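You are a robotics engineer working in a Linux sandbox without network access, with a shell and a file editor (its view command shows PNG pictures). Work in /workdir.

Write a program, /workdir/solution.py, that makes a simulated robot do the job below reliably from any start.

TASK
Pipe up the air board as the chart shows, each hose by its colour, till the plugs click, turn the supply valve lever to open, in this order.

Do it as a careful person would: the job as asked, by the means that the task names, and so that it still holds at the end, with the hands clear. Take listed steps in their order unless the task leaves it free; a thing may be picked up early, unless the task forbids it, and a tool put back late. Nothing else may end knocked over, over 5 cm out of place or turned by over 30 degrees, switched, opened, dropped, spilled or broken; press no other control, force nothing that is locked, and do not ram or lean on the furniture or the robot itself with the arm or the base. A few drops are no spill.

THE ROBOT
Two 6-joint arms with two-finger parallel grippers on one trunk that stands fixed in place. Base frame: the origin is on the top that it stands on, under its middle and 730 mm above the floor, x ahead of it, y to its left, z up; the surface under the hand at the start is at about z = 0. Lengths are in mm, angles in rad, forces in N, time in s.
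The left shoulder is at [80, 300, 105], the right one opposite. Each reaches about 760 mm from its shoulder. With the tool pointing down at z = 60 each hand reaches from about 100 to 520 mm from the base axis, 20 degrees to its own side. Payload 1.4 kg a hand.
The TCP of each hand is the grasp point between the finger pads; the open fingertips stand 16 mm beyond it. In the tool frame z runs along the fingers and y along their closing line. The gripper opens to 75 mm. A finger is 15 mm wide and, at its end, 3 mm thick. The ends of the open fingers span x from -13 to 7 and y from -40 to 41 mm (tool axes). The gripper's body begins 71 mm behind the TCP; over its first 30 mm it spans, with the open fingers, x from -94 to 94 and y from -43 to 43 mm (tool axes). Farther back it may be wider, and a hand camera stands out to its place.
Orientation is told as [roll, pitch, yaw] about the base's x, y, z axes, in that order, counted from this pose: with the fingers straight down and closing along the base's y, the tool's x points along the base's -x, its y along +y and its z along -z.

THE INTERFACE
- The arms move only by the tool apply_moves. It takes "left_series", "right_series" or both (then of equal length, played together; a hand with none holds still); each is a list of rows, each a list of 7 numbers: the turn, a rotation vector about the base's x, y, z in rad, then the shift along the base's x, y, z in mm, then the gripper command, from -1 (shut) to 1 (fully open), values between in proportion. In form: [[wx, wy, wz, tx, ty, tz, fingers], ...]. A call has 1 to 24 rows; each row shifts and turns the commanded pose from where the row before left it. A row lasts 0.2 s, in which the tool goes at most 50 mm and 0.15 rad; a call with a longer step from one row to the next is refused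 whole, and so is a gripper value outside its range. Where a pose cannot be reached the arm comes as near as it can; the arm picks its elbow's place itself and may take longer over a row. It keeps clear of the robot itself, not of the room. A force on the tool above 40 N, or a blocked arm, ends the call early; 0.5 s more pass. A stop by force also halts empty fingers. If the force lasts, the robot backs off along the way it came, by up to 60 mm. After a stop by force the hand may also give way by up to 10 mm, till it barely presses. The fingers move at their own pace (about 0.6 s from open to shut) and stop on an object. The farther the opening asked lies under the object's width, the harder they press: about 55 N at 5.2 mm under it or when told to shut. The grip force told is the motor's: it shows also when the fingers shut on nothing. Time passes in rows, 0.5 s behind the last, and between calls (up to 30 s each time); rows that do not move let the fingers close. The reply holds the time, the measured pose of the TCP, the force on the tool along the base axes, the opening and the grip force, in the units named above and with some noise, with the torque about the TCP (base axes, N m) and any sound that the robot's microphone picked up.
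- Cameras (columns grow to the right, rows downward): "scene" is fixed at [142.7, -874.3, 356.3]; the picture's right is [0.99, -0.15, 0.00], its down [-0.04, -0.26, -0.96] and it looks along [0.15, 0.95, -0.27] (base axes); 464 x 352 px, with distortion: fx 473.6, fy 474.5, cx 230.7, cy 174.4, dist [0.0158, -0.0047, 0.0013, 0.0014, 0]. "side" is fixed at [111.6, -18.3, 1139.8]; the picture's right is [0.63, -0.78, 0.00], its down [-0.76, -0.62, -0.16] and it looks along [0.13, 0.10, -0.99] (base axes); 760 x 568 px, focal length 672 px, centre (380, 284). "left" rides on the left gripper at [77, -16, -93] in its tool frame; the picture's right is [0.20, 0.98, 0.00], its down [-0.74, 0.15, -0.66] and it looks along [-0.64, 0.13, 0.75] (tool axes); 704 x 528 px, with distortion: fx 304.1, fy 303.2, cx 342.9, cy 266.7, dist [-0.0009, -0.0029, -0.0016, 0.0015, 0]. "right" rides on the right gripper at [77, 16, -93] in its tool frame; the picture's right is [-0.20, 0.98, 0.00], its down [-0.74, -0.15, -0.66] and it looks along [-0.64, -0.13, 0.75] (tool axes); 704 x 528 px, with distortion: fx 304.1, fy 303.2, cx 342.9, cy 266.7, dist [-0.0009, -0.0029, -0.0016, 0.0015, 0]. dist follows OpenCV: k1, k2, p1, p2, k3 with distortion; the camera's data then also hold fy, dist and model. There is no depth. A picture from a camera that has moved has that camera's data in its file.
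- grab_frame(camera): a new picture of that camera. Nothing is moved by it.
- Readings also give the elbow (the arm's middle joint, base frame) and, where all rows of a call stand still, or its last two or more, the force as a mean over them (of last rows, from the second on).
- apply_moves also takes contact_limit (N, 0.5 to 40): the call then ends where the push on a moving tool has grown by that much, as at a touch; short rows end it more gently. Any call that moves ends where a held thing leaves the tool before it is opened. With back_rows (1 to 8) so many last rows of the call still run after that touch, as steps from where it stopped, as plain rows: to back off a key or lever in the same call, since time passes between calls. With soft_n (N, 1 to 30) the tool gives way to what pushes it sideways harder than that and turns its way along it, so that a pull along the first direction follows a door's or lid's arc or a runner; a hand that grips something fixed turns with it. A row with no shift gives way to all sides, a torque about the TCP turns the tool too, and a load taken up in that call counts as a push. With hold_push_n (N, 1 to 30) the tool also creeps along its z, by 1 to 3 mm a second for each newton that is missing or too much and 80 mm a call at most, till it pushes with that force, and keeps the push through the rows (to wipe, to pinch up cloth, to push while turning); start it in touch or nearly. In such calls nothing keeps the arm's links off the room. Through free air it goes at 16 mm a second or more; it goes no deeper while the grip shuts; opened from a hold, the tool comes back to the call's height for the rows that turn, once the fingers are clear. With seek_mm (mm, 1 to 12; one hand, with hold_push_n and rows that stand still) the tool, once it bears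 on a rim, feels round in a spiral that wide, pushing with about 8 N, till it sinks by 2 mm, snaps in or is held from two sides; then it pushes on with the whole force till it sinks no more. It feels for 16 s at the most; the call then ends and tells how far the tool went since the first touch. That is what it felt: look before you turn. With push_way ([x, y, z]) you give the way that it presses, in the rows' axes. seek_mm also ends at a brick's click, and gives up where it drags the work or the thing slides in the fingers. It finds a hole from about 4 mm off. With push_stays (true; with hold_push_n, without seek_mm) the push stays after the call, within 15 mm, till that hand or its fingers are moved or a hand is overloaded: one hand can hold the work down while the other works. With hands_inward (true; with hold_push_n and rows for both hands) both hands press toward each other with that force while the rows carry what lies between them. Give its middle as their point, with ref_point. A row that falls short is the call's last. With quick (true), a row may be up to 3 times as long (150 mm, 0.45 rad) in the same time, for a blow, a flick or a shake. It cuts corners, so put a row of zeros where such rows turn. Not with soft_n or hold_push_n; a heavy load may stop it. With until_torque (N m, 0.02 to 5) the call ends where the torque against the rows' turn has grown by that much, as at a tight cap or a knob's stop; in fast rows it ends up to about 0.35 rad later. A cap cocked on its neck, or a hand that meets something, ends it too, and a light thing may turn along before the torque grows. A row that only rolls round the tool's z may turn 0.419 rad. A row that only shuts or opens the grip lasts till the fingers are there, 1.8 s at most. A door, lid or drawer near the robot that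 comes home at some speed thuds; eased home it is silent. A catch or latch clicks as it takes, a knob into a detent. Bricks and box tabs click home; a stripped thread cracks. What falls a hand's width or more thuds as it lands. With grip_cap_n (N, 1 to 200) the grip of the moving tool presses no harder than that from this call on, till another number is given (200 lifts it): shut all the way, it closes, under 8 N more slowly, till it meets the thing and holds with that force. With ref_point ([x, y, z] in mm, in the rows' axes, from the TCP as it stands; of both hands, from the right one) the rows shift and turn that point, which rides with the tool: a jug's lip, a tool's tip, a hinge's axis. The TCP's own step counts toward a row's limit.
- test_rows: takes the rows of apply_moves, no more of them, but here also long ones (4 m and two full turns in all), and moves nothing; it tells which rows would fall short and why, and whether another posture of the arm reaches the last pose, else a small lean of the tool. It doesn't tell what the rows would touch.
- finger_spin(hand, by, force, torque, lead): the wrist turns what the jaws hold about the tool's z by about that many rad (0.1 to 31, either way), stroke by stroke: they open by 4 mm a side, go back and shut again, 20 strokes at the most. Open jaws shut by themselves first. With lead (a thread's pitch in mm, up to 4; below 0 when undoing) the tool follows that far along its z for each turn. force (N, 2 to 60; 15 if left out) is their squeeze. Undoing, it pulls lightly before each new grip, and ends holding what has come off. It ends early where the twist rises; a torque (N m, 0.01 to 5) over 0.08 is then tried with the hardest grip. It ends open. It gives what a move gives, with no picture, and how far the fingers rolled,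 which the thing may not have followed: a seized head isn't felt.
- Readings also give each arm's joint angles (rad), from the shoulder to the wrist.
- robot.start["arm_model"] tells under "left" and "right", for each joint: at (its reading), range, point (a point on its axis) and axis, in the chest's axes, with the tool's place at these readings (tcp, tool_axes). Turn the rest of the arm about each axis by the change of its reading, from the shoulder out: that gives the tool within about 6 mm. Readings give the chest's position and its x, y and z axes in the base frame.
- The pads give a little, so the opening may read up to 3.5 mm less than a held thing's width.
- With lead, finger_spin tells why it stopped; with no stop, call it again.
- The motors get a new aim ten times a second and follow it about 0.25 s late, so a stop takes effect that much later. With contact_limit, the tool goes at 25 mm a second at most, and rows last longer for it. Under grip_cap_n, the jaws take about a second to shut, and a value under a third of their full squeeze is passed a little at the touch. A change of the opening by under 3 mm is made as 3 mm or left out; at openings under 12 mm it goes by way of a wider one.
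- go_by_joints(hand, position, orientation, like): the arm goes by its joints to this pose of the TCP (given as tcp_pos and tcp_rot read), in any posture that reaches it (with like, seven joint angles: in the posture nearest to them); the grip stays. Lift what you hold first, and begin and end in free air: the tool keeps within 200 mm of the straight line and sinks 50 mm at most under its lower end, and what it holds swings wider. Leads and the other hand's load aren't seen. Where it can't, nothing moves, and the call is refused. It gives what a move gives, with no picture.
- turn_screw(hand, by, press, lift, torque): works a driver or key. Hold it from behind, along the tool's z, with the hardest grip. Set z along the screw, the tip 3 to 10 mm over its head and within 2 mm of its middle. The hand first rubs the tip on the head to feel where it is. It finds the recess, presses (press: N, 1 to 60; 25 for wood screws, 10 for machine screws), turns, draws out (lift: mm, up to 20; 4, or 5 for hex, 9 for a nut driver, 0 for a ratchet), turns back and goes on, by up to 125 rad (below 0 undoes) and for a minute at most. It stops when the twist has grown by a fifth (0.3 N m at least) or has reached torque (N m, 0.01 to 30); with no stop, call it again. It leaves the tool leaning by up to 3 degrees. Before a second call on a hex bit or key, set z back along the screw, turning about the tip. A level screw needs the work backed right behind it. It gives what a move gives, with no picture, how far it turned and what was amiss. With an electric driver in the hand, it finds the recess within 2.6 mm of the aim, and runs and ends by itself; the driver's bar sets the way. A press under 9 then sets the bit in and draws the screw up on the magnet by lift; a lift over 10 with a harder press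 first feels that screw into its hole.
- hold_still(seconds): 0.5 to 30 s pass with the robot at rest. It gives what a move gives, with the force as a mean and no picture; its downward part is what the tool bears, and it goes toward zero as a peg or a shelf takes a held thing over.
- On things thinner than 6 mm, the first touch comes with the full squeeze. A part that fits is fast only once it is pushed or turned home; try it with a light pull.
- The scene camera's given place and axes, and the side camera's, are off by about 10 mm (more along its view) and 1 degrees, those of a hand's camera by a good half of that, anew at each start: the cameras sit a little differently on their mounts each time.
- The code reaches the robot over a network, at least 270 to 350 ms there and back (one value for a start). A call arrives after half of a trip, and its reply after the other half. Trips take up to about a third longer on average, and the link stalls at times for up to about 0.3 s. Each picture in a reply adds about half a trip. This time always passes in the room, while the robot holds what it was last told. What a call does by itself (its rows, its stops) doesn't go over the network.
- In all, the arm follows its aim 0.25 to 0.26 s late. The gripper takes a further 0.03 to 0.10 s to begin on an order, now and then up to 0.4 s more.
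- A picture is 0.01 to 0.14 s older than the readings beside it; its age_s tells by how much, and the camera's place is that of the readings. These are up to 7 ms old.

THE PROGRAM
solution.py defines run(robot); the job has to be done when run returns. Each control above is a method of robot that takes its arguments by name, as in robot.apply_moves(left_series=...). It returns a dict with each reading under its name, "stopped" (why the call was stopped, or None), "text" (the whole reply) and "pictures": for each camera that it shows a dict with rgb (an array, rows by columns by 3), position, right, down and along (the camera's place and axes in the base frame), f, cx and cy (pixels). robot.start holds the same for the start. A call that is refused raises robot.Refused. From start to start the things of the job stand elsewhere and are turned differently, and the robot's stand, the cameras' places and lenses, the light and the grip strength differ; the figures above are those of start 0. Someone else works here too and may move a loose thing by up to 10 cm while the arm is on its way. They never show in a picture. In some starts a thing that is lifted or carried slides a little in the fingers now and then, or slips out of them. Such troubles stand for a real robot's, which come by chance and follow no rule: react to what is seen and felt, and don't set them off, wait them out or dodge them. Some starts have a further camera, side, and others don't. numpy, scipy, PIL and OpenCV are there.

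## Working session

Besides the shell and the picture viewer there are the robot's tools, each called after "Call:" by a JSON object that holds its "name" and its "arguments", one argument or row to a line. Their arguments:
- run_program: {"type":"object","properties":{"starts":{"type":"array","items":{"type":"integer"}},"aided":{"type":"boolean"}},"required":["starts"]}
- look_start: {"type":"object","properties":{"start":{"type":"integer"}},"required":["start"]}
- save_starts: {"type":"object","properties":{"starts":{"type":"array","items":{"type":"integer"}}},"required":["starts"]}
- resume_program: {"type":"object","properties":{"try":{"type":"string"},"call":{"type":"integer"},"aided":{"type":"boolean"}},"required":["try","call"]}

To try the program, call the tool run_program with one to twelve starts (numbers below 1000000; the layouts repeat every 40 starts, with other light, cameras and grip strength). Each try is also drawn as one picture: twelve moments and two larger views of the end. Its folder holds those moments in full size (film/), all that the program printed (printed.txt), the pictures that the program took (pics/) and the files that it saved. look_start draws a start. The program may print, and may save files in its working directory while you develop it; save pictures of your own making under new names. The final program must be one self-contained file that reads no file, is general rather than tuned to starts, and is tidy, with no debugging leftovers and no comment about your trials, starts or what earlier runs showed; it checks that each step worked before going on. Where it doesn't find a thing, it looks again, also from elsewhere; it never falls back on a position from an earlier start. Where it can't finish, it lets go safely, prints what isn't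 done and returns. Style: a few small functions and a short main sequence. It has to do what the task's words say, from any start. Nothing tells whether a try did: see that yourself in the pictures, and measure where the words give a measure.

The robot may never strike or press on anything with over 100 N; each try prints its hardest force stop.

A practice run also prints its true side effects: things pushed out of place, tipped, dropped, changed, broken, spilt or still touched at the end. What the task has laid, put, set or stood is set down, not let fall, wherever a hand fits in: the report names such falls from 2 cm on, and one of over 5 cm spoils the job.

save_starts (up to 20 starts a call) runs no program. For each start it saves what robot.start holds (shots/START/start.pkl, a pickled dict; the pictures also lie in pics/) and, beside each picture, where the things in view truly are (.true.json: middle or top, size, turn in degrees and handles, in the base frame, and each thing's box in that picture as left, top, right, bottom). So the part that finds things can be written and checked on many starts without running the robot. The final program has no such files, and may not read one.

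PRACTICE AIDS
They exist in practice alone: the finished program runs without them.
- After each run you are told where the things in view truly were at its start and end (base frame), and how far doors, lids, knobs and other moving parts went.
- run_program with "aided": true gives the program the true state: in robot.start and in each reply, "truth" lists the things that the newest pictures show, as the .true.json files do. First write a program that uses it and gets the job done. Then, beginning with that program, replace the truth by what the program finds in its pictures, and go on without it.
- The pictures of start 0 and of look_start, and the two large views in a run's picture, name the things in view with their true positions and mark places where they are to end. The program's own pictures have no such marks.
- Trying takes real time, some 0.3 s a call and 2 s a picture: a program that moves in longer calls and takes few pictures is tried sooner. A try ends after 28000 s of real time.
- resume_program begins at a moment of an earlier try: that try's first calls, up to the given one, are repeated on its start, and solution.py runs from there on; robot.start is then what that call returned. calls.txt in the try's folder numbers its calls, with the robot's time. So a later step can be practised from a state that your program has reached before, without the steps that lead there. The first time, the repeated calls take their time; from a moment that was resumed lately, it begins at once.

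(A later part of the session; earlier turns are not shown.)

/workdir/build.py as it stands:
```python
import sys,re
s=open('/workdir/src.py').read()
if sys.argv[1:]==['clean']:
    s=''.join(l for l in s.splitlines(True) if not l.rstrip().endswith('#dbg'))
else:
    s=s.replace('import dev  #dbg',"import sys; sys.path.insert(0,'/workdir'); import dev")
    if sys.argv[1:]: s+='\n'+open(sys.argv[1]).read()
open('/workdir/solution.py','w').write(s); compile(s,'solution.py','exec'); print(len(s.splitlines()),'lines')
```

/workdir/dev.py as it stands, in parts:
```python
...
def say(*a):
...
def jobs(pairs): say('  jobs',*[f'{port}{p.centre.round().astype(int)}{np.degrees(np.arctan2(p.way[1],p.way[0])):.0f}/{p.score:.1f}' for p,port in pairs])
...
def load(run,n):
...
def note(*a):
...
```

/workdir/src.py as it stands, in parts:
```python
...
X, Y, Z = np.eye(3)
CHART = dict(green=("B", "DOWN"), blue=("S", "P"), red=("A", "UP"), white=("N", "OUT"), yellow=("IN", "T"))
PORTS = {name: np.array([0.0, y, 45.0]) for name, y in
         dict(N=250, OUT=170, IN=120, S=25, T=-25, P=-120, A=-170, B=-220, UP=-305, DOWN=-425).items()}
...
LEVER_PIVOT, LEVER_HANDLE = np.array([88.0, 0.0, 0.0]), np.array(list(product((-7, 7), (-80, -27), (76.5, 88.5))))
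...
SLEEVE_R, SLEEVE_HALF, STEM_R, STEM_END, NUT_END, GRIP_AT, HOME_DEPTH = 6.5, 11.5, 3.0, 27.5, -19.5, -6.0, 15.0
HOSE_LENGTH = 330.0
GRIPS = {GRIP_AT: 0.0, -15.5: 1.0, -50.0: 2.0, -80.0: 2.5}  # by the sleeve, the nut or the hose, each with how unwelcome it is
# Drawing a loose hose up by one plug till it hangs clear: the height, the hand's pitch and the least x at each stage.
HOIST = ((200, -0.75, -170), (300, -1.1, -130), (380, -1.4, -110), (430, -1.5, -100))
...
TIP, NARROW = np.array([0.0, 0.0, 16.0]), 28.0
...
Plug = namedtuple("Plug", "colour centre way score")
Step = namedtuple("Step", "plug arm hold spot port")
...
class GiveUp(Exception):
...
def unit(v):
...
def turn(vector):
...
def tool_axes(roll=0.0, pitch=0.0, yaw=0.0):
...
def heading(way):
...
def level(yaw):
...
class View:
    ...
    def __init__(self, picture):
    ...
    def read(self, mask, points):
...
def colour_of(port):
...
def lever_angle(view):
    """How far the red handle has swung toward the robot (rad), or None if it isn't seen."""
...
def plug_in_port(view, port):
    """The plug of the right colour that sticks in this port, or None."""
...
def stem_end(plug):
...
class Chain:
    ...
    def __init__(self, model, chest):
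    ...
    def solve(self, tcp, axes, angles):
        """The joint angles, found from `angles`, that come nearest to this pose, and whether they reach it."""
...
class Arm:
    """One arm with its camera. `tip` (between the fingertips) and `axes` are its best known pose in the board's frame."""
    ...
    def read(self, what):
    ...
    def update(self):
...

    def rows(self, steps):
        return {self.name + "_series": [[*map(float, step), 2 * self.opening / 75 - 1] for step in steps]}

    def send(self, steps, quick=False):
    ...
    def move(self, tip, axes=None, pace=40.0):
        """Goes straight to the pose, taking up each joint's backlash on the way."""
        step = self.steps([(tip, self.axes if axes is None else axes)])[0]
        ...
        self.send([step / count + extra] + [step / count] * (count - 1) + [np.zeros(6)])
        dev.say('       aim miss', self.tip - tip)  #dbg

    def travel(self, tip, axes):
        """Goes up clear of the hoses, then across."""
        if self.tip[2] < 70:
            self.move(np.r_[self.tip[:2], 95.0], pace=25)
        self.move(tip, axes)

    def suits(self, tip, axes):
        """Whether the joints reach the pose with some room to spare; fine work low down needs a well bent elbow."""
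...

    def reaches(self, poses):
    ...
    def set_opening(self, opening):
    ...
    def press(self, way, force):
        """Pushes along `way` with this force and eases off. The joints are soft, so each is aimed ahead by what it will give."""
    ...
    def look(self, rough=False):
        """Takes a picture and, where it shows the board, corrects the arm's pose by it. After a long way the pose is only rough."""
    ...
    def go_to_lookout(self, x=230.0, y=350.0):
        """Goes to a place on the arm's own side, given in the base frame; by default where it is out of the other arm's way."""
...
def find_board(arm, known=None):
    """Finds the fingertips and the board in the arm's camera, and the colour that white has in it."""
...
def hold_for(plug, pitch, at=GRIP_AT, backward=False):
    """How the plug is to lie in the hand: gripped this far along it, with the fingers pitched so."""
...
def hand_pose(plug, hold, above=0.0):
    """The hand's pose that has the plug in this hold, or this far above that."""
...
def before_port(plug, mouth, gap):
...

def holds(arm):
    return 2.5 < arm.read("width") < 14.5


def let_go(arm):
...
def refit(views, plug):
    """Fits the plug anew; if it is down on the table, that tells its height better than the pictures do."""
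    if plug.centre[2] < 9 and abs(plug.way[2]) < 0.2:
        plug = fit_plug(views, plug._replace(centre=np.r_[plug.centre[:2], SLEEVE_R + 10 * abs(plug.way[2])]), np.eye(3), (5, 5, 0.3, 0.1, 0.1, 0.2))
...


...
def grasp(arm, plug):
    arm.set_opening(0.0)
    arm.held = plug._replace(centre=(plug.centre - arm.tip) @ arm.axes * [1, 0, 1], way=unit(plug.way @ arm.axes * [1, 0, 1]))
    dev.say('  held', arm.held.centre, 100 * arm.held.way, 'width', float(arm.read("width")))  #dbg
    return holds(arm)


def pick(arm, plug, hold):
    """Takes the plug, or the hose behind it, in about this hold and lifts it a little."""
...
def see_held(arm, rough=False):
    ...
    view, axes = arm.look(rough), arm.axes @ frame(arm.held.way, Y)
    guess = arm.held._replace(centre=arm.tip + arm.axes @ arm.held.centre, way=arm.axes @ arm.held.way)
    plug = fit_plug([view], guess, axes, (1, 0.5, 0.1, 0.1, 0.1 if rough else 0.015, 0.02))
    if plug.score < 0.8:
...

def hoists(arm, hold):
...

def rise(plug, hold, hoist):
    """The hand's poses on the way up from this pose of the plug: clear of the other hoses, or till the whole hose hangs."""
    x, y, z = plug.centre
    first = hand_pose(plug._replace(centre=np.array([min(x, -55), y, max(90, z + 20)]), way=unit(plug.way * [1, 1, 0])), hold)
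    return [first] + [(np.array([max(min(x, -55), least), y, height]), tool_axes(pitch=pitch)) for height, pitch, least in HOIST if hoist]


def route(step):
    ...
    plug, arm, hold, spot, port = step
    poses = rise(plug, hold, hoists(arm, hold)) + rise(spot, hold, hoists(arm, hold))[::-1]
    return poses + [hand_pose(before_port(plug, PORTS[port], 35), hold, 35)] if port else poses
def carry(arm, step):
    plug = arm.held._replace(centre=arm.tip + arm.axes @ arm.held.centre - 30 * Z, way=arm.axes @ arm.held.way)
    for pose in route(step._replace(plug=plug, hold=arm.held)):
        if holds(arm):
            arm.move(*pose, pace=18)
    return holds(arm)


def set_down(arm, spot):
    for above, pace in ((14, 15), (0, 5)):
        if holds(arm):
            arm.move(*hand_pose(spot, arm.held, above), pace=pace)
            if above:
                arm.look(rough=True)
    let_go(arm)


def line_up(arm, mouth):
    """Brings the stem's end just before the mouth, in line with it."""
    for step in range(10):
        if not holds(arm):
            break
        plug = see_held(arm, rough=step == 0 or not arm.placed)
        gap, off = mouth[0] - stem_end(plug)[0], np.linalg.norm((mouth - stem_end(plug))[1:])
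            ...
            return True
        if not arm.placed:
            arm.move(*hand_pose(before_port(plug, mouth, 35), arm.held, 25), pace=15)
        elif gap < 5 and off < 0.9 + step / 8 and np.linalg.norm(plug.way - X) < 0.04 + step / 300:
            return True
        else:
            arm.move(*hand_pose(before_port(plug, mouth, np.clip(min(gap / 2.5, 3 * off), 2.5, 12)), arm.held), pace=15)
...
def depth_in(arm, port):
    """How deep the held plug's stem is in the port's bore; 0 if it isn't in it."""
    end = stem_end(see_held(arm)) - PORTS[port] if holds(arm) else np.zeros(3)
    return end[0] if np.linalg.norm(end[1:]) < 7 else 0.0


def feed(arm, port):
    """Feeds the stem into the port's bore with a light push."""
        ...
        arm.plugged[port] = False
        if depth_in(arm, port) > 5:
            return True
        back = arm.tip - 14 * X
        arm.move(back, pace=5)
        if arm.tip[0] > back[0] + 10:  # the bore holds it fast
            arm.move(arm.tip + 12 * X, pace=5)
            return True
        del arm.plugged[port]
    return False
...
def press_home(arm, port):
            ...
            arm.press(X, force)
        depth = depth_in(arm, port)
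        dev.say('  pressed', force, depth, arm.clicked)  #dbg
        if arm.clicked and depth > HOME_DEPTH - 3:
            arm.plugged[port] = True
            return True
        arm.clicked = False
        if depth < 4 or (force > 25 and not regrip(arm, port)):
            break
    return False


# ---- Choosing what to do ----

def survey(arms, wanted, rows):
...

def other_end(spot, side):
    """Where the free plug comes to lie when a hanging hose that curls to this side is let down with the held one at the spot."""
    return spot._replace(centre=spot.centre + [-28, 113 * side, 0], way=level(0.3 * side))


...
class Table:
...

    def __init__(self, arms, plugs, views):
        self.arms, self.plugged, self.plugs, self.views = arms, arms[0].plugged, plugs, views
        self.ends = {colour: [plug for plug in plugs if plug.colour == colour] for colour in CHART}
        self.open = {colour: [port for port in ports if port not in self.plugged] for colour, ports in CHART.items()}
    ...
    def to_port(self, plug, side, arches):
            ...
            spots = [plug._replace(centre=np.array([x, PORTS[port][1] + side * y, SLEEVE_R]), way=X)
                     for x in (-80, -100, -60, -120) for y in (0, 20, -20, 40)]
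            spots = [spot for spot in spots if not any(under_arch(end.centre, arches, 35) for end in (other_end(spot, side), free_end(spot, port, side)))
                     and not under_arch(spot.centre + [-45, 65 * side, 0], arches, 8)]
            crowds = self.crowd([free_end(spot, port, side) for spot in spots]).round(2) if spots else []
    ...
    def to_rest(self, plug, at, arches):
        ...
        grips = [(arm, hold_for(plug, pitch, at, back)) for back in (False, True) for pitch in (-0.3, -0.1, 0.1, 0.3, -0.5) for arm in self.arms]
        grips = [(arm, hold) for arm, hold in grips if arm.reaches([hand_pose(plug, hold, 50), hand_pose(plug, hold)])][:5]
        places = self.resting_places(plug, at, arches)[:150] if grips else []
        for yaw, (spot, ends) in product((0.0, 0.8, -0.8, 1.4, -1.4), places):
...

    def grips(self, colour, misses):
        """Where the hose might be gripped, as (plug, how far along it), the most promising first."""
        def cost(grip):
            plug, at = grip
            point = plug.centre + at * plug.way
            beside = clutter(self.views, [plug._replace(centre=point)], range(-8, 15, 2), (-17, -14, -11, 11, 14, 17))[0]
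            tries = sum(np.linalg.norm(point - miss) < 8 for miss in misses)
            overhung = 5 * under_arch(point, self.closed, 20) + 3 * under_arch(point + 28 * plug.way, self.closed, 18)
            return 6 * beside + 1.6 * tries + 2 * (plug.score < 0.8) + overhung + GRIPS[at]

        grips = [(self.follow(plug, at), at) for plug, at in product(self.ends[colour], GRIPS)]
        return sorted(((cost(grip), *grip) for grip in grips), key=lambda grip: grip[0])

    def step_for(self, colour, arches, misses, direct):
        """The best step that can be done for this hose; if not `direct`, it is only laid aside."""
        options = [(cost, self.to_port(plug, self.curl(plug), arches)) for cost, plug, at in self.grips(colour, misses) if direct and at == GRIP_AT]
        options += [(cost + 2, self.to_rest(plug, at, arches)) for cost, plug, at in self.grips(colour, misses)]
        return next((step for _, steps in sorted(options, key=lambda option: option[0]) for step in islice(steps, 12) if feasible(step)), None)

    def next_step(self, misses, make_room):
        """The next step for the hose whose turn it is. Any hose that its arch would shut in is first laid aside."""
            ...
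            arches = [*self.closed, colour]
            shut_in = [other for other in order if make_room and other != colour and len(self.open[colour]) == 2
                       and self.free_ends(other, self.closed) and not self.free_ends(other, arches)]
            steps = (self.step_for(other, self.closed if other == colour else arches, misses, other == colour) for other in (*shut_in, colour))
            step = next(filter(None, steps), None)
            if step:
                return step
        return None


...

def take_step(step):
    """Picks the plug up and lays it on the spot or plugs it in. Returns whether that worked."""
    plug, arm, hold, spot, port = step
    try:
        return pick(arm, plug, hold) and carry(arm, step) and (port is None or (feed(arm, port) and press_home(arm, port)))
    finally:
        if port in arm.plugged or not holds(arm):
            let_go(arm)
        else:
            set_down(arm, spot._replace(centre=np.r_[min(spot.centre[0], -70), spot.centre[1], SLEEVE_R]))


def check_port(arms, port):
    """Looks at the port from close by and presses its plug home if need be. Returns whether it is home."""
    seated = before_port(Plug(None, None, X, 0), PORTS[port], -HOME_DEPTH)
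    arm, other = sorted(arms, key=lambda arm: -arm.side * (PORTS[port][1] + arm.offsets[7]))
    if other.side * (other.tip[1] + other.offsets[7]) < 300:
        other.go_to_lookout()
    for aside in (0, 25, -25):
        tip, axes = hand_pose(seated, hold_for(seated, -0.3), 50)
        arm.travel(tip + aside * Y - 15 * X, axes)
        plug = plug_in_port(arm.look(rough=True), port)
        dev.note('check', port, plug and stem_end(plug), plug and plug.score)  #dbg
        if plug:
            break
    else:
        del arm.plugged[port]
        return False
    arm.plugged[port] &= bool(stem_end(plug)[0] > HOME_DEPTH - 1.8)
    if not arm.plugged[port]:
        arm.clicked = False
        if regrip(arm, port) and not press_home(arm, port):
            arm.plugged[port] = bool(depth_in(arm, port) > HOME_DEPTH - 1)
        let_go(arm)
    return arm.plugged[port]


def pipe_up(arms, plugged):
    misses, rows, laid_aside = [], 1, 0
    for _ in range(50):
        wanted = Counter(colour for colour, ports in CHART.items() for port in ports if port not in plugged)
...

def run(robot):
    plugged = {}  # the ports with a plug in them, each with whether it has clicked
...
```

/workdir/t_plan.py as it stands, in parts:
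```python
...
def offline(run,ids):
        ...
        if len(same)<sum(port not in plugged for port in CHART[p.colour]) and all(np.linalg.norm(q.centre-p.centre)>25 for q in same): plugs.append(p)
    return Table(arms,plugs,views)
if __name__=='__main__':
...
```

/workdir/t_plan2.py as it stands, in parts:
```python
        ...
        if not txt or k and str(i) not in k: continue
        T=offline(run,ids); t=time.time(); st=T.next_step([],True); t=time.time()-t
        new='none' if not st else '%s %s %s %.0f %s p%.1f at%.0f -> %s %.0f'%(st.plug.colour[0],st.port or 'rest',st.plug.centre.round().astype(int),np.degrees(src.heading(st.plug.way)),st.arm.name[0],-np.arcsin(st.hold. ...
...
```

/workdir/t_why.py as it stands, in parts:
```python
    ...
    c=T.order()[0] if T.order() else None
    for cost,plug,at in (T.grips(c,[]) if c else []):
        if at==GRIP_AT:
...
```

```bash
cd /workdir && cp src.py src_v4.py && cat > p1.py <<'E'
s=open('src.py').read()
def rep(a,b,n=1):
    global s
    assert s.count(a)==n,(s.count(a),a)
    s=s.replace(a,b)
rep('''GRIPS = {GRIP_AT: 0.0, -15.5: 1.0, -50.0: 2.0, -80.0: 2.5}  # by the sleeve, the nut or the hose, each with how unwelcome it is''',
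    '''# Where to grip: by the sleeve, the nut or the hose, each with how unwelcome it is.
GRIPS = {GRIP_AT: 0.0, -15.5: 1.0, -50.0: 2.0, -80.0: 2.5, -110.0: 4.0, -140.0: 6.0}''')
# held back
rep('''        """Goes straight to the pose, taking up each joint's backlash on the way."""''',
    '''        """Goes straight to the pose, taking up each joint's backlash on the way. Gives in, and returns False, if held back."""''')
rep('''        dev.say('       aim miss', self.tip - tip)  #dbg
''','''        dev.say('       aim miss', self.tip - tip)  #dbg
        free = np.linalg.norm(self.tip - tip) < 35
        if not free and not self.reply["stopped"]:
            self.send([np.r_[np.zeros(3), self.tip - tip]])
        return free
''')
rep('''    if plug.centre[2] < 9 and abs(plug.way[2]) < 0.2:''','''    if plug.centre[2] + 25 * abs(plug.way[2]) < 14:''')
rep('''    arm.set_opening(0.0)
    arm.held = plug._replace(centre=(plug.centre - arm.tip) @ arm.axes * [1, 0, 1], way=unit(plug.way @ arm.axes * [1, 0, 1]))
''','''    arm.set_opening(0.0)
    arm.hold(plug._replace(centre=plug.centre + min(arm.tip[2] - 1.5, 0) * Z))  # the fingertips get no lower than the table
''')
rep('''    arm.held = plug._replace(centre=(plug.centre - arm.tip) @ arm.axes * [1, 0, 1], way=unit(plug.way @ arm.axes * [1, 0, 1]))
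    dev.plugs(view, [plug], 'held')''','''    arm.hold(plug)
    dev.plugs(view, [plug], 'held')''')
rep('''    guess = arm.held._replace(centre=arm.tip + arm.axes @ arm.held.centre, way=arm.axes @ arm.held.way)
''','''    guess = arm.in_hand()
''')
rep('''    def rows(self, steps):''','''    def hold(self, plug):
        self.held = plug._replace(centre=(plug.centre - self.tip) @ self.axes * [1, 0, 1], way=unit(plug.way @ self.axes * [1, 0, 1]))

    def in_hand(self):
        return self.held._replace(centre=self.tip + self.axes @ self.held.centre, way=self.axes @ self.held.way)

    def rows(self, steps):''')
rep('''def holds(arm):
    return 2.5 < arm.read("width") < 14.5
''','''def seated(port):
    return before_port(Plug(colour_of(port), None, X, 1.0), PORTS[port], -HOME_DEPTH)


def holds(arm, least=2.5):
    return least < arm.read("width") < 14.5
''')
rep('''def rise(plug, hold, hoist):
    """The hand's poses on the way up from this pose of the plug: clear of the other hoses, or till the whole hose hangs."""
    x, y, z = plug.centre
    first = hand_pose(plug._replace(centre=np.array([min(x, -55), y, max(90, z + 20)]), way=unit(plug.way * [1, 1, 0])), hold)
    return [first] + [(np.array([max(min(x, -55), least), y, height]), tool_axes(pitch=pitch)) for height, pitch, least in HOIST if hoist]
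''','''def rise(arm, plug, hold):
    """The hand's poses on the way up from this pose of the plug: clear of the other hoses, or till the whole hose hangs."""
    x, y, z = plug.centre
    poses = [hand_pose(plug._replace(centre=np.array([min(x, -55), y, max(90, z + 20)]), way=unit(plug.way * [1, 1, 0])), hold)]
    for height, pitch, least in HOIST if hoists(arm, hold) else ():
        tip = np.array([max(min(x, -55), least), y, height])
        leans = [(tip, tool_axes(pitch=pitch, yaw=share * arm.bearing(tip))) for share in (0, 0.5, 1)]
        poses.append(next((pose for pose in leans if arm.suits(*pose)), leans[0]))
    return poses
''')
rep('''    poses = rise(plug, hold, hoists(arm, hold)) + rise(spot, hold, hoists(arm, hold))[::-1]''','''    poses = rise(arm, plug, hold) + rise(arm, spot, hold)[::-1]''')
rep('''    def suits(self, tip, axes):''','''    def bearing(self, point):
        return heading(point + self.offsets[6:] - self.chain.points[0])

    def suits(self, tip, axes):''')
rep('''    plug = arm.held._replace(centre=arm.tip + arm.axes @ arm.held.centre - 30 * Z, way=arm.axes @ arm.held.way)
    for pose in route(step._replace(plug=plug, hold=arm.held)):
        if holds(arm):
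            arm.move(*pose, pace=18)
    return holds(arm)


def set_down(arm, spot):
    for above, pace in ((14, 15), (0, 5)):
        if holds(arm):
            arm.move(*hand_pose(spot, arm.held, above), pace=pace)
            if above:
                arm.look(rough=True)
    let_go(arm)
''','''    plug = arm.in_hand()
    poses = route(step._replace(plug=plug._replace(centre=plug.centre - 30 * Z), hold=arm.held))
    return all(arm.move(*pose, pace=18) and holds(arm) for pose in poses)


def set_down(arm, place):
    """Lays the held plug on the table as in this pose, well in front of the ports."""
    spot = place._replace(centre=np.r_[min(place.centre[0], -60), place.centre[1], SLEEVE_R], way=level(heading(place.way)))
    arm.move(*hand_pose(spot, arm.held, 14), pace=15)
    arm.look(rough=True)
    arm.move(*hand_pose(spot, arm.held), pace=5)
''')
rep('''    for step in range(10):
        if not holds(arm):
            break
''','''    for step in range(10):
        if not holds(arm, 9):
            break
''')
rep('''        if not arm.placed:
            arm.move(*hand_pose(before_port(plug, mouth, 35), arm.held, 25), pace=15)
        elif gap < 5 and off < 0.9 + step / 8 and np.linalg.norm(plug.way - X) < 0.04 + step / 300:
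            return True
''','''        if not arm.placed or plug.score < 0.4:
            arm.move(*hand_pose(before_port(plug, mouth, 35), arm.held, 25), pace=15)
        elif gap < 5 and off < 0.9 + step / 5 and np.linalg.norm(plug.way - X) < 0.04 + step / 300:
            return True
''')
rep('''        if depth_in(arm, port) > 5:
            return True
        back = arm.tip - 14 * X
        arm.move(back, pace=5)
        if arm.tip[0] > back[0] + 10:  # the bore holds it fast
            arm.move(arm.tip + 12 * X, pace=5)
            return True
''','''        depth = depth_in(arm, port)
        if depth is not None and depth > 5:
            return True
        if depth is not None and -6 < depth < 1:  # it stands on the rim, so it is farther along the line of sight than it seemed
            plug = arm.in_hand()
            sight = stem_end(plug) - arm.tip - arm.axes @ arm.camera_place
            arm.hold(plug._replace(centre=plug.centre + sight * (1 - depth) / sight[0]))
        back = arm.tip - 20 * X
        arm.move(back, pace=5)
        if arm.tip[0] > back[0] + 15:  # the bore holds it fast
            arm.move(arm.tip + 16 * X, pace=5)
            return True
''')
rep('''depth is not None and depth > 5''','depth > 5'); rep('''depth is not None and -6 < depth < 1''','-6 < depth < 1')
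rep('''    """How deep the held plug's stem is in the port's bore; 0 if it isn't in it."""
    end = stem_end(see_held(arm)) - PORTS[port] if holds(arm) else np.zeros(3)
    return end[0] if np.linalg.norm(end[1:]) < 7 else 0.0
''','''    """How deep the held plug's stem is in the port's bore; well below 0 if it isn't at it."""
    end = stem_end(see_held(arm)) - PORTS[port] if holds(arm) else -STEM_END * X
    return end[0] if np.linalg.norm(end[1:]) < 7 else -STEM_END
''')
rep('''# ---- Choosing what to do ----
''','''def pull_out(arm, port):
    """Pulls the plug out of this port, with a pull that grows till it comes."""
    if regrip(arm, port):
        for _ in range(5):
            arm.move(arm.tip - 12 * X, pace=5)
            if holds(arm) and stem_end(see_held(arm))[0] < -3:
                del arm.plugged[port]
                return True
    return False


# ---- Choosing what to do ----
''')
rep('''def other_end(spot, side):''','''def by_arch(point, colours):
    """Whether fingers that came down at this point might catch one of these arches between them."""
    return any(under_arch(point, [colour], 24) and not under_arch(point, [colour], -24) for colour in colours)


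def other_end(spot, side):''')
rep('''for x in (-80, -100, -60, -120) for y in (0, 20, -20, 40)]''','''for x in (-80, -100, -60, -120) for y in (0, 20, -20, 40, 65)]''')
rep('''and not under_arch(spot.centre + [-45, 65 * side, 0], arches, 8)]''','''and not under_arch(spot.centre + [-35, 65 * side, 0], arches, 15)]''')
rep('''        grips = [(arm, hold) for arm, hold in grips if arm.reaches([hand_pose(plug, hold, 50), hand_pose(plug, hold)])][:5]
''','''        grips = list(islice(((arm, hold) for arm, hold in grips
                             if arm.reaches([hand_pose(plug, hold, 50), hand_pose(plug, hold), *rise(arm, plug, hold)])), 5))
''')
rep('''            overhung = 5 * under_arch(point, self.closed, 20) + 3 * under_arch(point + 28 * plug.way, self.closed, 18)
            return 6 * beside + 1.6 * tries + 2 * (plug.score < 0.8) + overhung + GRIPS[at]

        grips = [(self.follow(plug, at), at) for plug, at in product(self.ends[colour], GRIPS)]
        return sorted(((cost(grip), *grip) for grip in grips), key=lambda grip: grip[0])
''','''            overhung = 8 * (len(self.open[colour]) == 2 and under_arch(point, self.closed)) + 1.5 * by_arch(point + 24 * plug.way, self.closed)
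            return 6 * beside + 1.6 * tries + 2 * (plug.score < 0.8) + overhung + GRIPS[at]

        grips = [(self.follow(plug, at), at) for plug, at in product(self.ends[colour], GRIPS)]
        return [(cost((plug, at)), plug, at) for plug, at in grips if not by_arch(plug.centre + at * plug.way, self.closed)]
''')
rep('''        def cost(grip):
            plug, at = grip
''','''        def cost(plug, at):
''')
rep('cost((plug, at))','cost(plug, at)')
rep('''as (plug, how far along it), the most promising first."""''','''as (how unwelcome that is, plug, how far along it)."""''')
rep('''    def __init__(self, arms, plugs, views):
        self.arms, self.plugged, self.plugs, self.views = arms, arms[0].plugged, plugs, views
''','''    def __init__(self, arms, plugs, views, misses, rests):
        self.arms, self.plugged, self.plugs, self.views, self.misses, self.rests = arms, arms[0].plugged, plugs, views, misses, rests
''')
rep('def grips(self, colour, misses):','def grips(self, colour):')
rep('for miss in misses)','for miss in self.misses)')
rep('''    def step_for(self, colour, arches, misses, direct):''','''    def step_for(self, colour, arches, direct):''')
rep('''        options = [(cost, self.to_port(plug, self.curl(plug), arches)) for cost, plug, at in self.grips(colour, misses) if direct and at == GRIP_AT]
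        options += [(cost + 2, self.to_rest(plug, at, arches)) for cost, plug, at in self.grips(colour, misses)]
''','''        grips = self.grips(colour)
        options = [(cost, self.to_port(plug, self.curl(plug), arches)) for cost, plug, at in grips if direct and at == GRIP_AT]
        options += [(cost + 2 + 1.5 * self.rests[colour], self.to_rest(plug, at, arches)) for cost, plug, at in grips]
''')
rep('def next_step(self, misses, make_room):','def next_step(self):')
rep('if make_room and other != colour','if self.rests[other] < 3 and other != colour')
rep('else arches, misses, other == colour)','else arches, other == colour)')
rep('''            if step:
                return step
        return None
''','''            if step or len(self.open[colour]) == 1:
                return step
        return None
''')
a=s.index('def take_step(step):'); b=s.index('def run(robot):')
s=s[:a]+'''def take_step(step):
    """Picks the plug up and lays it on the spot or plugs it in. Returns whether that worked."""
    plug, arm, hold, spot, port = step
    try:
        done = pick(arm, plug, hold) and carry(arm, step)
        if done and port is None:
            set_down(arm, spot)
        return done and (port is None or (feed(arm, port) and press_home(arm, port)))
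    finally:
        if holds(arm) and port not in arm.plugged and arm.tip[2] > 12:
            set_down(arm, arm.in_hand())
        let_go(arm)


def see_port(arms, port):
    """Looks at the port from close by with the nearer arm. Returns that arm and the plug that sticks in the port, or None."""
    arm, other = sorted(arms, key=lambda arm: -arm.side * (PORTS[port][1] + arm.offsets[7]))
    if other.side * (other.tip[1] + other.offsets[7]) < 300:
        other.go_to_lookout()
    for aside in (0, 25, -25):
        tip, axes = hand_pose(seated(port), hold_for(seated(port), -0.3), 50)
        arm.travel(tip + aside * Y - 15 * X, axes)
        plug = plug_in_port(arm.look(rough=True), port)
        dev.note('check', port, plug and stem_end(plug), plug and plug.score)  #dbg
        if plug:
            break
    return arm, plug


def check_port(arms, port):
    """Presses the port's plug home if need be. Returns whether it is home."""
    arm, plug = see_port(arms, port)
    if plug is None:
        del arm.plugged[port]
        return False
    arm.plugged[port] &= bool(stem_end(plug)[0] > HOME_DEPTH - 1.8)
    if not arm.plugged[port]:
        arm.clicked = False
        if regrip(arm, port) and not press_home(arm, port):
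            arm.plugged[port] = bool(depth_in(arm, port) > HOME_DEPTH - 1)
        let_go(arm)
    return arm.plugged[port]


def take_back(arms, port, views):
    """For a hose whose free end can't be got at: pulls its other end out of this port again and lays it down anew."""
    arm, plug = see_port(arms, port)
    if plug is None:
        del arm.plugged[port]
    elif pull_out(arm, port):
        table = Table(arms, [seated(end) for end in CHART[plug.colour]], views, [], Counter())
        steps = (Step(arm.in_hand(), arm, arm.held, spot, None) for spot, _ in table.resting_places(seated(port), GRIP_AT, table.closed))
        step = next(filter(feasible, steps), None)
        set_down(arm, step.spot if step and carry(arm, step) else arm.in_hand())
    dev.note('STEP back', port, port not in arm.plugged)  #dbg
    let_go(arm)


def pipe_up(arms, plugged):
    misses, rests, rows, stuck = [], Counter(), 1, 0
    for _ in range(50):
        wanted = Counter(colour for colour, ports in CHART.items() for port in ports if port not in plugged)
        if not wanted:
            if all([check_port(arms, port) for port in PORTS]):
                return
            continue
        plugs, views = survey(arms, wanted, rows)
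        dev.jobs([(plug, plug.colour[0]) for plug in plugs])  #dbg
        if sum(plug.score > 0.7 for plug in plugs) < sum(wanted.values()) and rows < 2:
            rows += 1
            continue
        step = Table(arms, plugs, views, misses, rests).next_step()
        if step is None:
            dev.step(step, False)  #dbg
            stuck += rows == 3
            if stuck > 4:
                break
            for port in [port for port in plugged if rows == 3 and wanted[colour_of(port)]][:1]:
                take_back(arms, port, views)
            rows = 1 if rows == 3 else 3
            continue
        rests[step.plug.colour] += step.port is None
        done = take_step(step)
        dev.step(step, done)  #dbg
        if not done:
            misses.append(hand_pose(step.plug, step.hold)[0] * [1, 1, 0] + step.plug.centre * Z)
            if step.port in plugged:
                check_port(arms, step.port)
        rows = 1
        if len(misses) > 7 or _ > 30:  #dbg
            break  #dbg
    raise GiveUp("not all hoses could be plugged in")


def behind_lever(arm, angle, gap, height):
    """The hand's pose with the shut fingers this far behind the handle. They lean over it as much as the reach needs."""
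    axes = tool_axes(pitch=-0.55 + 0.12 * angle - 0.1 * (height > 100), yaw=arm.bearing(LEVER_PIVOT))
    return LEVER_PIVOT + np.array([11 + gap, -63, height]) @ turn(angle * Z) + 14 * axes[:, 2] * [1, 1, 0], axes


def see_lever(arm):
    for aside in (0, 25, -50):
        arm.move(arm.tip + aside * Y)
        angle = lever_angle(arm.look(rough=True))
        if angle is not None:
            return angle
    raise GiveUp("the supply valve's lever wasn't found")


def draw_lever(arm, angle):
    """Draws the handle round in strokes that grow firmer till it moves; ends at its stop, or if the fingers slide off."""
    force = 10.0
    for height in (110, 78):
        arm.move(*behind_lever(arm, angle, 4, height), pace=12)
        arm.look()
    for _ in range(25):
        arm.move(*behind_lever(arm, angle, 0, 76), pace=6)
        arm.press(-X @ turn((angle + 0.1) * Z) - 0.3 * (angle < 0.6) * Z, force)
        before, angle = angle, lever_angle(arm.look())
        dev.say('  lever', force, angle and np.degrees(angle))  #dbg
        if angle is None or angle > 1.55 or (angle > 1.5 and angle - before < 0.02) or force > 42:
            break
        behind, across, height = (arm.tip - LEVER_PIVOT) @ turn(-angle * Z)
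        if behind < 5 or not (-78 < across < -40 and 68 < height < 86):
            break
        force += 3 * (angle - before < 0.1)
    arm.move(arm.tip + 4 * X @ turn((angle or before) * Z), pace=10)
    arm.move(np.r_[arm.tip[:2] - 8 * X[:2], 120], pace=15)


def open_lever(arms):
    for arm in arms:
        arm.go_to_lookout()
    arms = sorted(arms, key=lambda arm: -arm.side * (arm.offsets[7] - 60))
    arm = next((arm for arm in arms if arm.reaches([behind_lever(arm, *at) for at in ((0, 4, 110), (0, 4, 76), (1.6, 0, 76))])), None)
    if not arm:
        raise GiveUp("the supply valve's lever is out of reach")
    arm.opening = 0.0
    for _ in range(7):
        arm.travel(*behind_lever(arm, 0, -66, 125))
        angle = see_lever(arm)
        dev.note('LEVER', arm.name, np.degrees(angle))  #dbg
        if angle > 1.52:
            return arm.go_to_lookout()
        draw_lever(arm, angle)
    raise GiveUp("the supply valve's lever didn't go all the way")


'''+s[b:]
s=s.replace("    arm.move(np.r_[arm.tip[:2] - 8 * X[:2], 120], pace=15)\n","    arm.move(np.r_[arm.tip[:2], 115], pace=15)\n")
open('src.py','w').write(s)
E
python p1.py && sed -i 's/Table(arms,plugs,views)/Table(arms,plugs,views,[],Counter())/; s/next_step(\[\],True)/next_step()/' t_plan.py t_plan2.py && sed -i 's/T.grips(c,\[\])/T.grips(c)/' t_why.py && python - <<'E'
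import pickle,numpy as np,dev,src
from src import *
for n in (0,6,7,8,12):
    class R:
        start=pickle.load(open(f'shots/{n}/start.pkl','rb'))
    Y0={6:230,7:80,8:30,12:180}.get(n,130)
    for name in ('left','right'):
        a=Arm(R(),name,{}); a.offsets[6:8]=428,Y0; a.update()
        out=[]
        for at in ((0,4,110),(0,4,76),(1.6,0,76)):
            tip,axes=behind_lever(a,*at); ang,f=a.chain.solve(tip-axes@TIP+a.offsets[6:],axes,a.chain.at); out.append('%s %.2f'%(a.suits(tip,axes),ang[2]))
        print(Y0,name,out,behind_lever(a,0,4,110)[0])
E
```

```text
130 left ['True 1.19', 'True 1.11', 'True 1.40'] [110.9 -66.0 110.0]
130 right ['False 0.18', 'False -0.20', 'False -0.12'] [109.2 -57.2 110.0]
230 left ['True 1.42', 'True 1.37', 'True 1.57'] [111.4 -64.3 110.0]
230 right ['False -0.25', 'False -0.23', 'False -0.14'] [108.5 -56.6 110.0]
80 left ['True 0.99', 'True 0.89', 'True 1.25'] [110.6 -66.7 110.0]
80 right ['True 0.80', 'True 0.64', 'False 0.63'] [109.5 -57.6 110.0]
30 left ['True 0.68', 'False 0.43', 'True 1.04'] [110.3 -67.3 110.0]
30 right ['True 1.06', 'True 0.97', 'True 0.77'] [109.9 -58.0 110.0]
180 left ['True 1.32', 'True 1.26', 'True 1.50'] [111.2 -65.2 110.0]
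180 right ['False -0.23', 'False -0.22', 'False -0.12'] [108.8 -56.9 110.0]
```

```bash
cd /workdir && python - <<'E'
s=open('src.py').read()
s=s.replace('''    return least < arm.read("width") < 14.5''','''    return arm.held is not None and least < arm.read("width") < 14.5''').replace("if stuck > 4:","if stuck > 3:")
open('src.py','w').write(s)
E
(timeout 550 python t_plan2.py 24_11_9_10_11 24_15_13_14 24_12_6_7_8 24_13_14 > /tmp/a.txt 2>&1 &  timeout 550 python t_plan2.py 24_3 > /tmp/b.txt 2>&1; wait); cat /tmp/a.txt /tmp/b.txt | sed 's/ p-0.30//; s/ p-0.3//; s/ at-6//g'
```

```text
11 9 y rest [-166 112 7] -1 l -> [-164 70] ok  NEW y T [-173 11 7] -6 l -> [-80 -25] 0 0.3s
11 10 y rest [-166 69 7] -3 l -> [-164 30] ok  NEW y rest [-166 69 7] -3 l -> [-164 30] 0 0.7s
11 11 y rest [-162 32 7] 4 l -> [-164 110] ok  NEW y rest [-162 32 7] 4 l -> [-164 110] 0 0.7s
15 13 y rest [-164 112 6] -1 l -> [-164 -150] ok  NEW y T [-170 8 6] -4 l -> [-80 -25] 0 0.2s
15 14 y rest [-162 -150 7] 3 l -> [-164 110] ok  NEW y rest [-162 -150 7] 3 l -> [-164 110] 0 0.4s
12 6 r rest [-177 -249 6] 17 r -> [-164 -210] ok  NEW r rest [-177 -249 6] 17 l -> [-164 -210] 0 0.5s
12 7 r rest [-164 -215 6] -4 r -> [-164 -250] ok  NEW r UP [-171 -311 6] -3 r -> [ -80 -285] 0 0.2s
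12 8 r rest [-157 -243 6] 22 r -> [-164 -190] ok  NEW r rest [-157 -243 6] 22 l -> [-164 -190] 0 0.7s
13 14 no plan real 2699   NEW b rest [-187 -199 7] -113 l -> [-164 -30] 0 1.0s
3 0 b rest [-74 -180 6] -30 r -> [-60 -370] ok  NEW b rest [ -74 -180 6] -30 r -> [ -60 -370] 0 0.7s
3 1 r rest [-77 -323 6] -27 r -> [-164 -210] FAIL  NEW r rest [ -77 -323 6] -27 r -> [-60 -50] 0 0.7s
3 2 r rest [-119 -413 6] -25 r -> [-112 -190] ok  NEW r rest [ -77 -323 6] -30 r -> [-60 -50] 0 0.7s
3 3 r A [-138 -76 6] 20 l -> [-80 -170] ok  NEW r A [-138 -76 6] 20 r -> [ -80 -170] 0 0.2s
3 4 r UP [-73 -306 6] -29 r -> [-62 -305] ok  NEW r UP [ -73 -306 6] -29 r -> [ -62 -305] 0 0.2s
3 5 g rest [-76 -78 6] -35 l -> [-164 -150] ok  NEW g rest [-76 -78 6] -35 l -> [-164 -150] 0 0.7s
3 6 w N [-133 38 7] 71 l -> [-80 250] ok  NEW w N [-133 38 7] 71 l -> [-80 250] 0 0.2s
3 7 w OUT [-81 111 6] -32 l -> [-62 170] ok  NEW w OUT [-81 111 6] -32 l -> [-62 170] 0 0.2s
3 8 b P [-102 -476 6] -17 r -> [-80 -120] ok  NEW b P [-102 -476 6] -17 r -> [ -80 -120] 0 0.3s
3 9 b S [-81 22 6] 35 l -> [-62 25] ok  NEW b S [-81 22 6] 35 l -> [-62 25] 0 0.2s
3 10 g B [-162 -146 6] 4 r -> [-80 -240] ok  NEW g B [-162 -146 6] 4 r -> [ -80 -260] 0 0.2s
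3 11 g DOWN [-50 -301 6] -20 r -> [-62 -425] FAIL  NEW none 0.2s
3 13 g DOWN [-44 -349 10] -23 r -> [-62 -425] FAIL  NEW g DOWN [ -44 -349 10] -23 r -> [ -62 -425] 0 0.4s
3 14 g DOWN [-51 -377 6] -29 r -> [-62 -425] ok  NEW g DOWN [ -51 -377 6] -29 r -> [ -62 -425] 0 0.2s
3 15 y rest [-153 293 6] 21 l -> [-164 110] ok  NEW y rest [-153 293 6] 21 l -> [-164 110] 0 0.6s
3 16 y rest [-166 112 6] -3 l -> [-164 70] ok  NEW y T [-175 11 7] -4 l -> [-80 -25] 0 0.3s
3 17 y rest [-162 70 6] -4 l -> [-164 30] ok  NEW y T [-179 -23 7] -2 l -> [-80 -25] 0 0.2s
3 18 y rest [-164 31 6] 0 l -> [-164 110] ok  NEW y rest [-164 31 6] 0 l -> [-164 110] 0 0.5s
3 19 y T [-175 14 6] -2 l -> [-80 -25] ok  NEW y T [-175 14 6] -2 l -> [-80 -25] 0 0.2s
3 20 y IN [-87 121 6] 37 l -> [-62 120] ok  NEW y IN [-87 121 6] 37 l -> [-62 120] 0 0.2s
```

```bash
cd /workdir && python - <<'E'
s=open('src.py').read()
a='''    return spot._replace(centre=spot.centre + [-28, 113 * side, 0], way=level(0.3 * side))
'''
b='''    back = max(-112 - spot.centre[0], 0)
    return spot._replace(centre=spot.centre + [0.35 * back - 28, (113 - 0.25 * back) * side, 0], way=level((0.3 - 0.004 * back) * side))
'''
assert a in s
open('src.py','w').write(s.replace(a,b))
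E
(timeout 550 python t_plan2.py 24_11_8_10_11 24_15_12_14 24_12_6_8 24_13_14 > /tmp/a.txt 2>&1 &  timeout 550 python t_plan2.py 24_3_5_15_18 24_8_9 24_10_12 > /tmp/b.txt 2>&1; wait); cat /tmp/a.txt /tmp/b.txt | sed 's/ p-0.30//; s/ p-0.3//; s/ at-6//g'
cat > x_lever.py <<'E'
def run(robot):
    plugged = {}
    arms = [Arm(robot, name, plugged) for name in ("left", "right")]
    find_board(arms[1], find_board(arms[0]))
    open_lever(arms)
E
python build.py x_lever.py
```

```text
11 8 y rest [-99 304 6] -19 l -> [-164 110] ok  NEW y rest [-99 304 6] -19 l -> [-190 90] 0 0.8s
11 10 y rest [-166 69 7] -3 l -> [-164 30] ok  NEW y rest [-166 69 7] -3 l -> [-190 30] 0 0.7s
11 11 y rest [-162 32 7] 4 l -> [-164 110] ok  NEW y rest [-162 32 7] 4 l -> [-190 90] 0 0.5s
15 12 y rest [-164 -150 7] 2 l -> [-164 110] ok  NEW y rest [-164 -150 7] 2 l -> [-190 90] 0 0.4s
15 14 y rest [-162 -150 7] 3 l -> [-164 110] ok  NEW y rest [-162 -150 7] 3 l -> [-190 90] 0 0.4s
12 6 r rest [-177 -249 6] 17 r -> [-164 -210] ok  NEW r rest [-177 -249 6] 17 l -> [-164 -210] 0 0.5s
12 8 r rest [-157 -243 6] 22 r -> [-164 -190] ok  NEW r rest [-157 -243 6] 22 l -> [-164 -190] 0 0.5s
13 14 no plan real 2699   NEW b rest [-187 -199 7] -113 l -> [-190 -10] 0 1.0s
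3 5 g rest [-76 -78 6] -35 l -> [-164 -150] ok  NEW g rest [-76 -78 6] -35 l -> [-190 -190] 0 0.7s
3 15 y rest [-153 293 6] 21 l -> [-164 110] ok  NEW y rest [-153 293 6] 21 l -> [-190 90] 0 0.7s
3 18 y rest [-164 31 6] 0 l -> [-164 110] ok  NEW y rest [-164 31 6] 0 l -> [-190 90] 0 0.6s
8 9 g DOWN [-125 -388 6] -56 r -> [-62 -425] ok  NEW g DOWN [-125 -388 6] -56 r -> [ -62 -425] 0 0.5s
10 12 y rest [-38 306 6] -13 l -> [-164 150] ok  NEW y rest [-38 306 6] -13 l -> [-164 150] 0 1.0s
1271 lines
```

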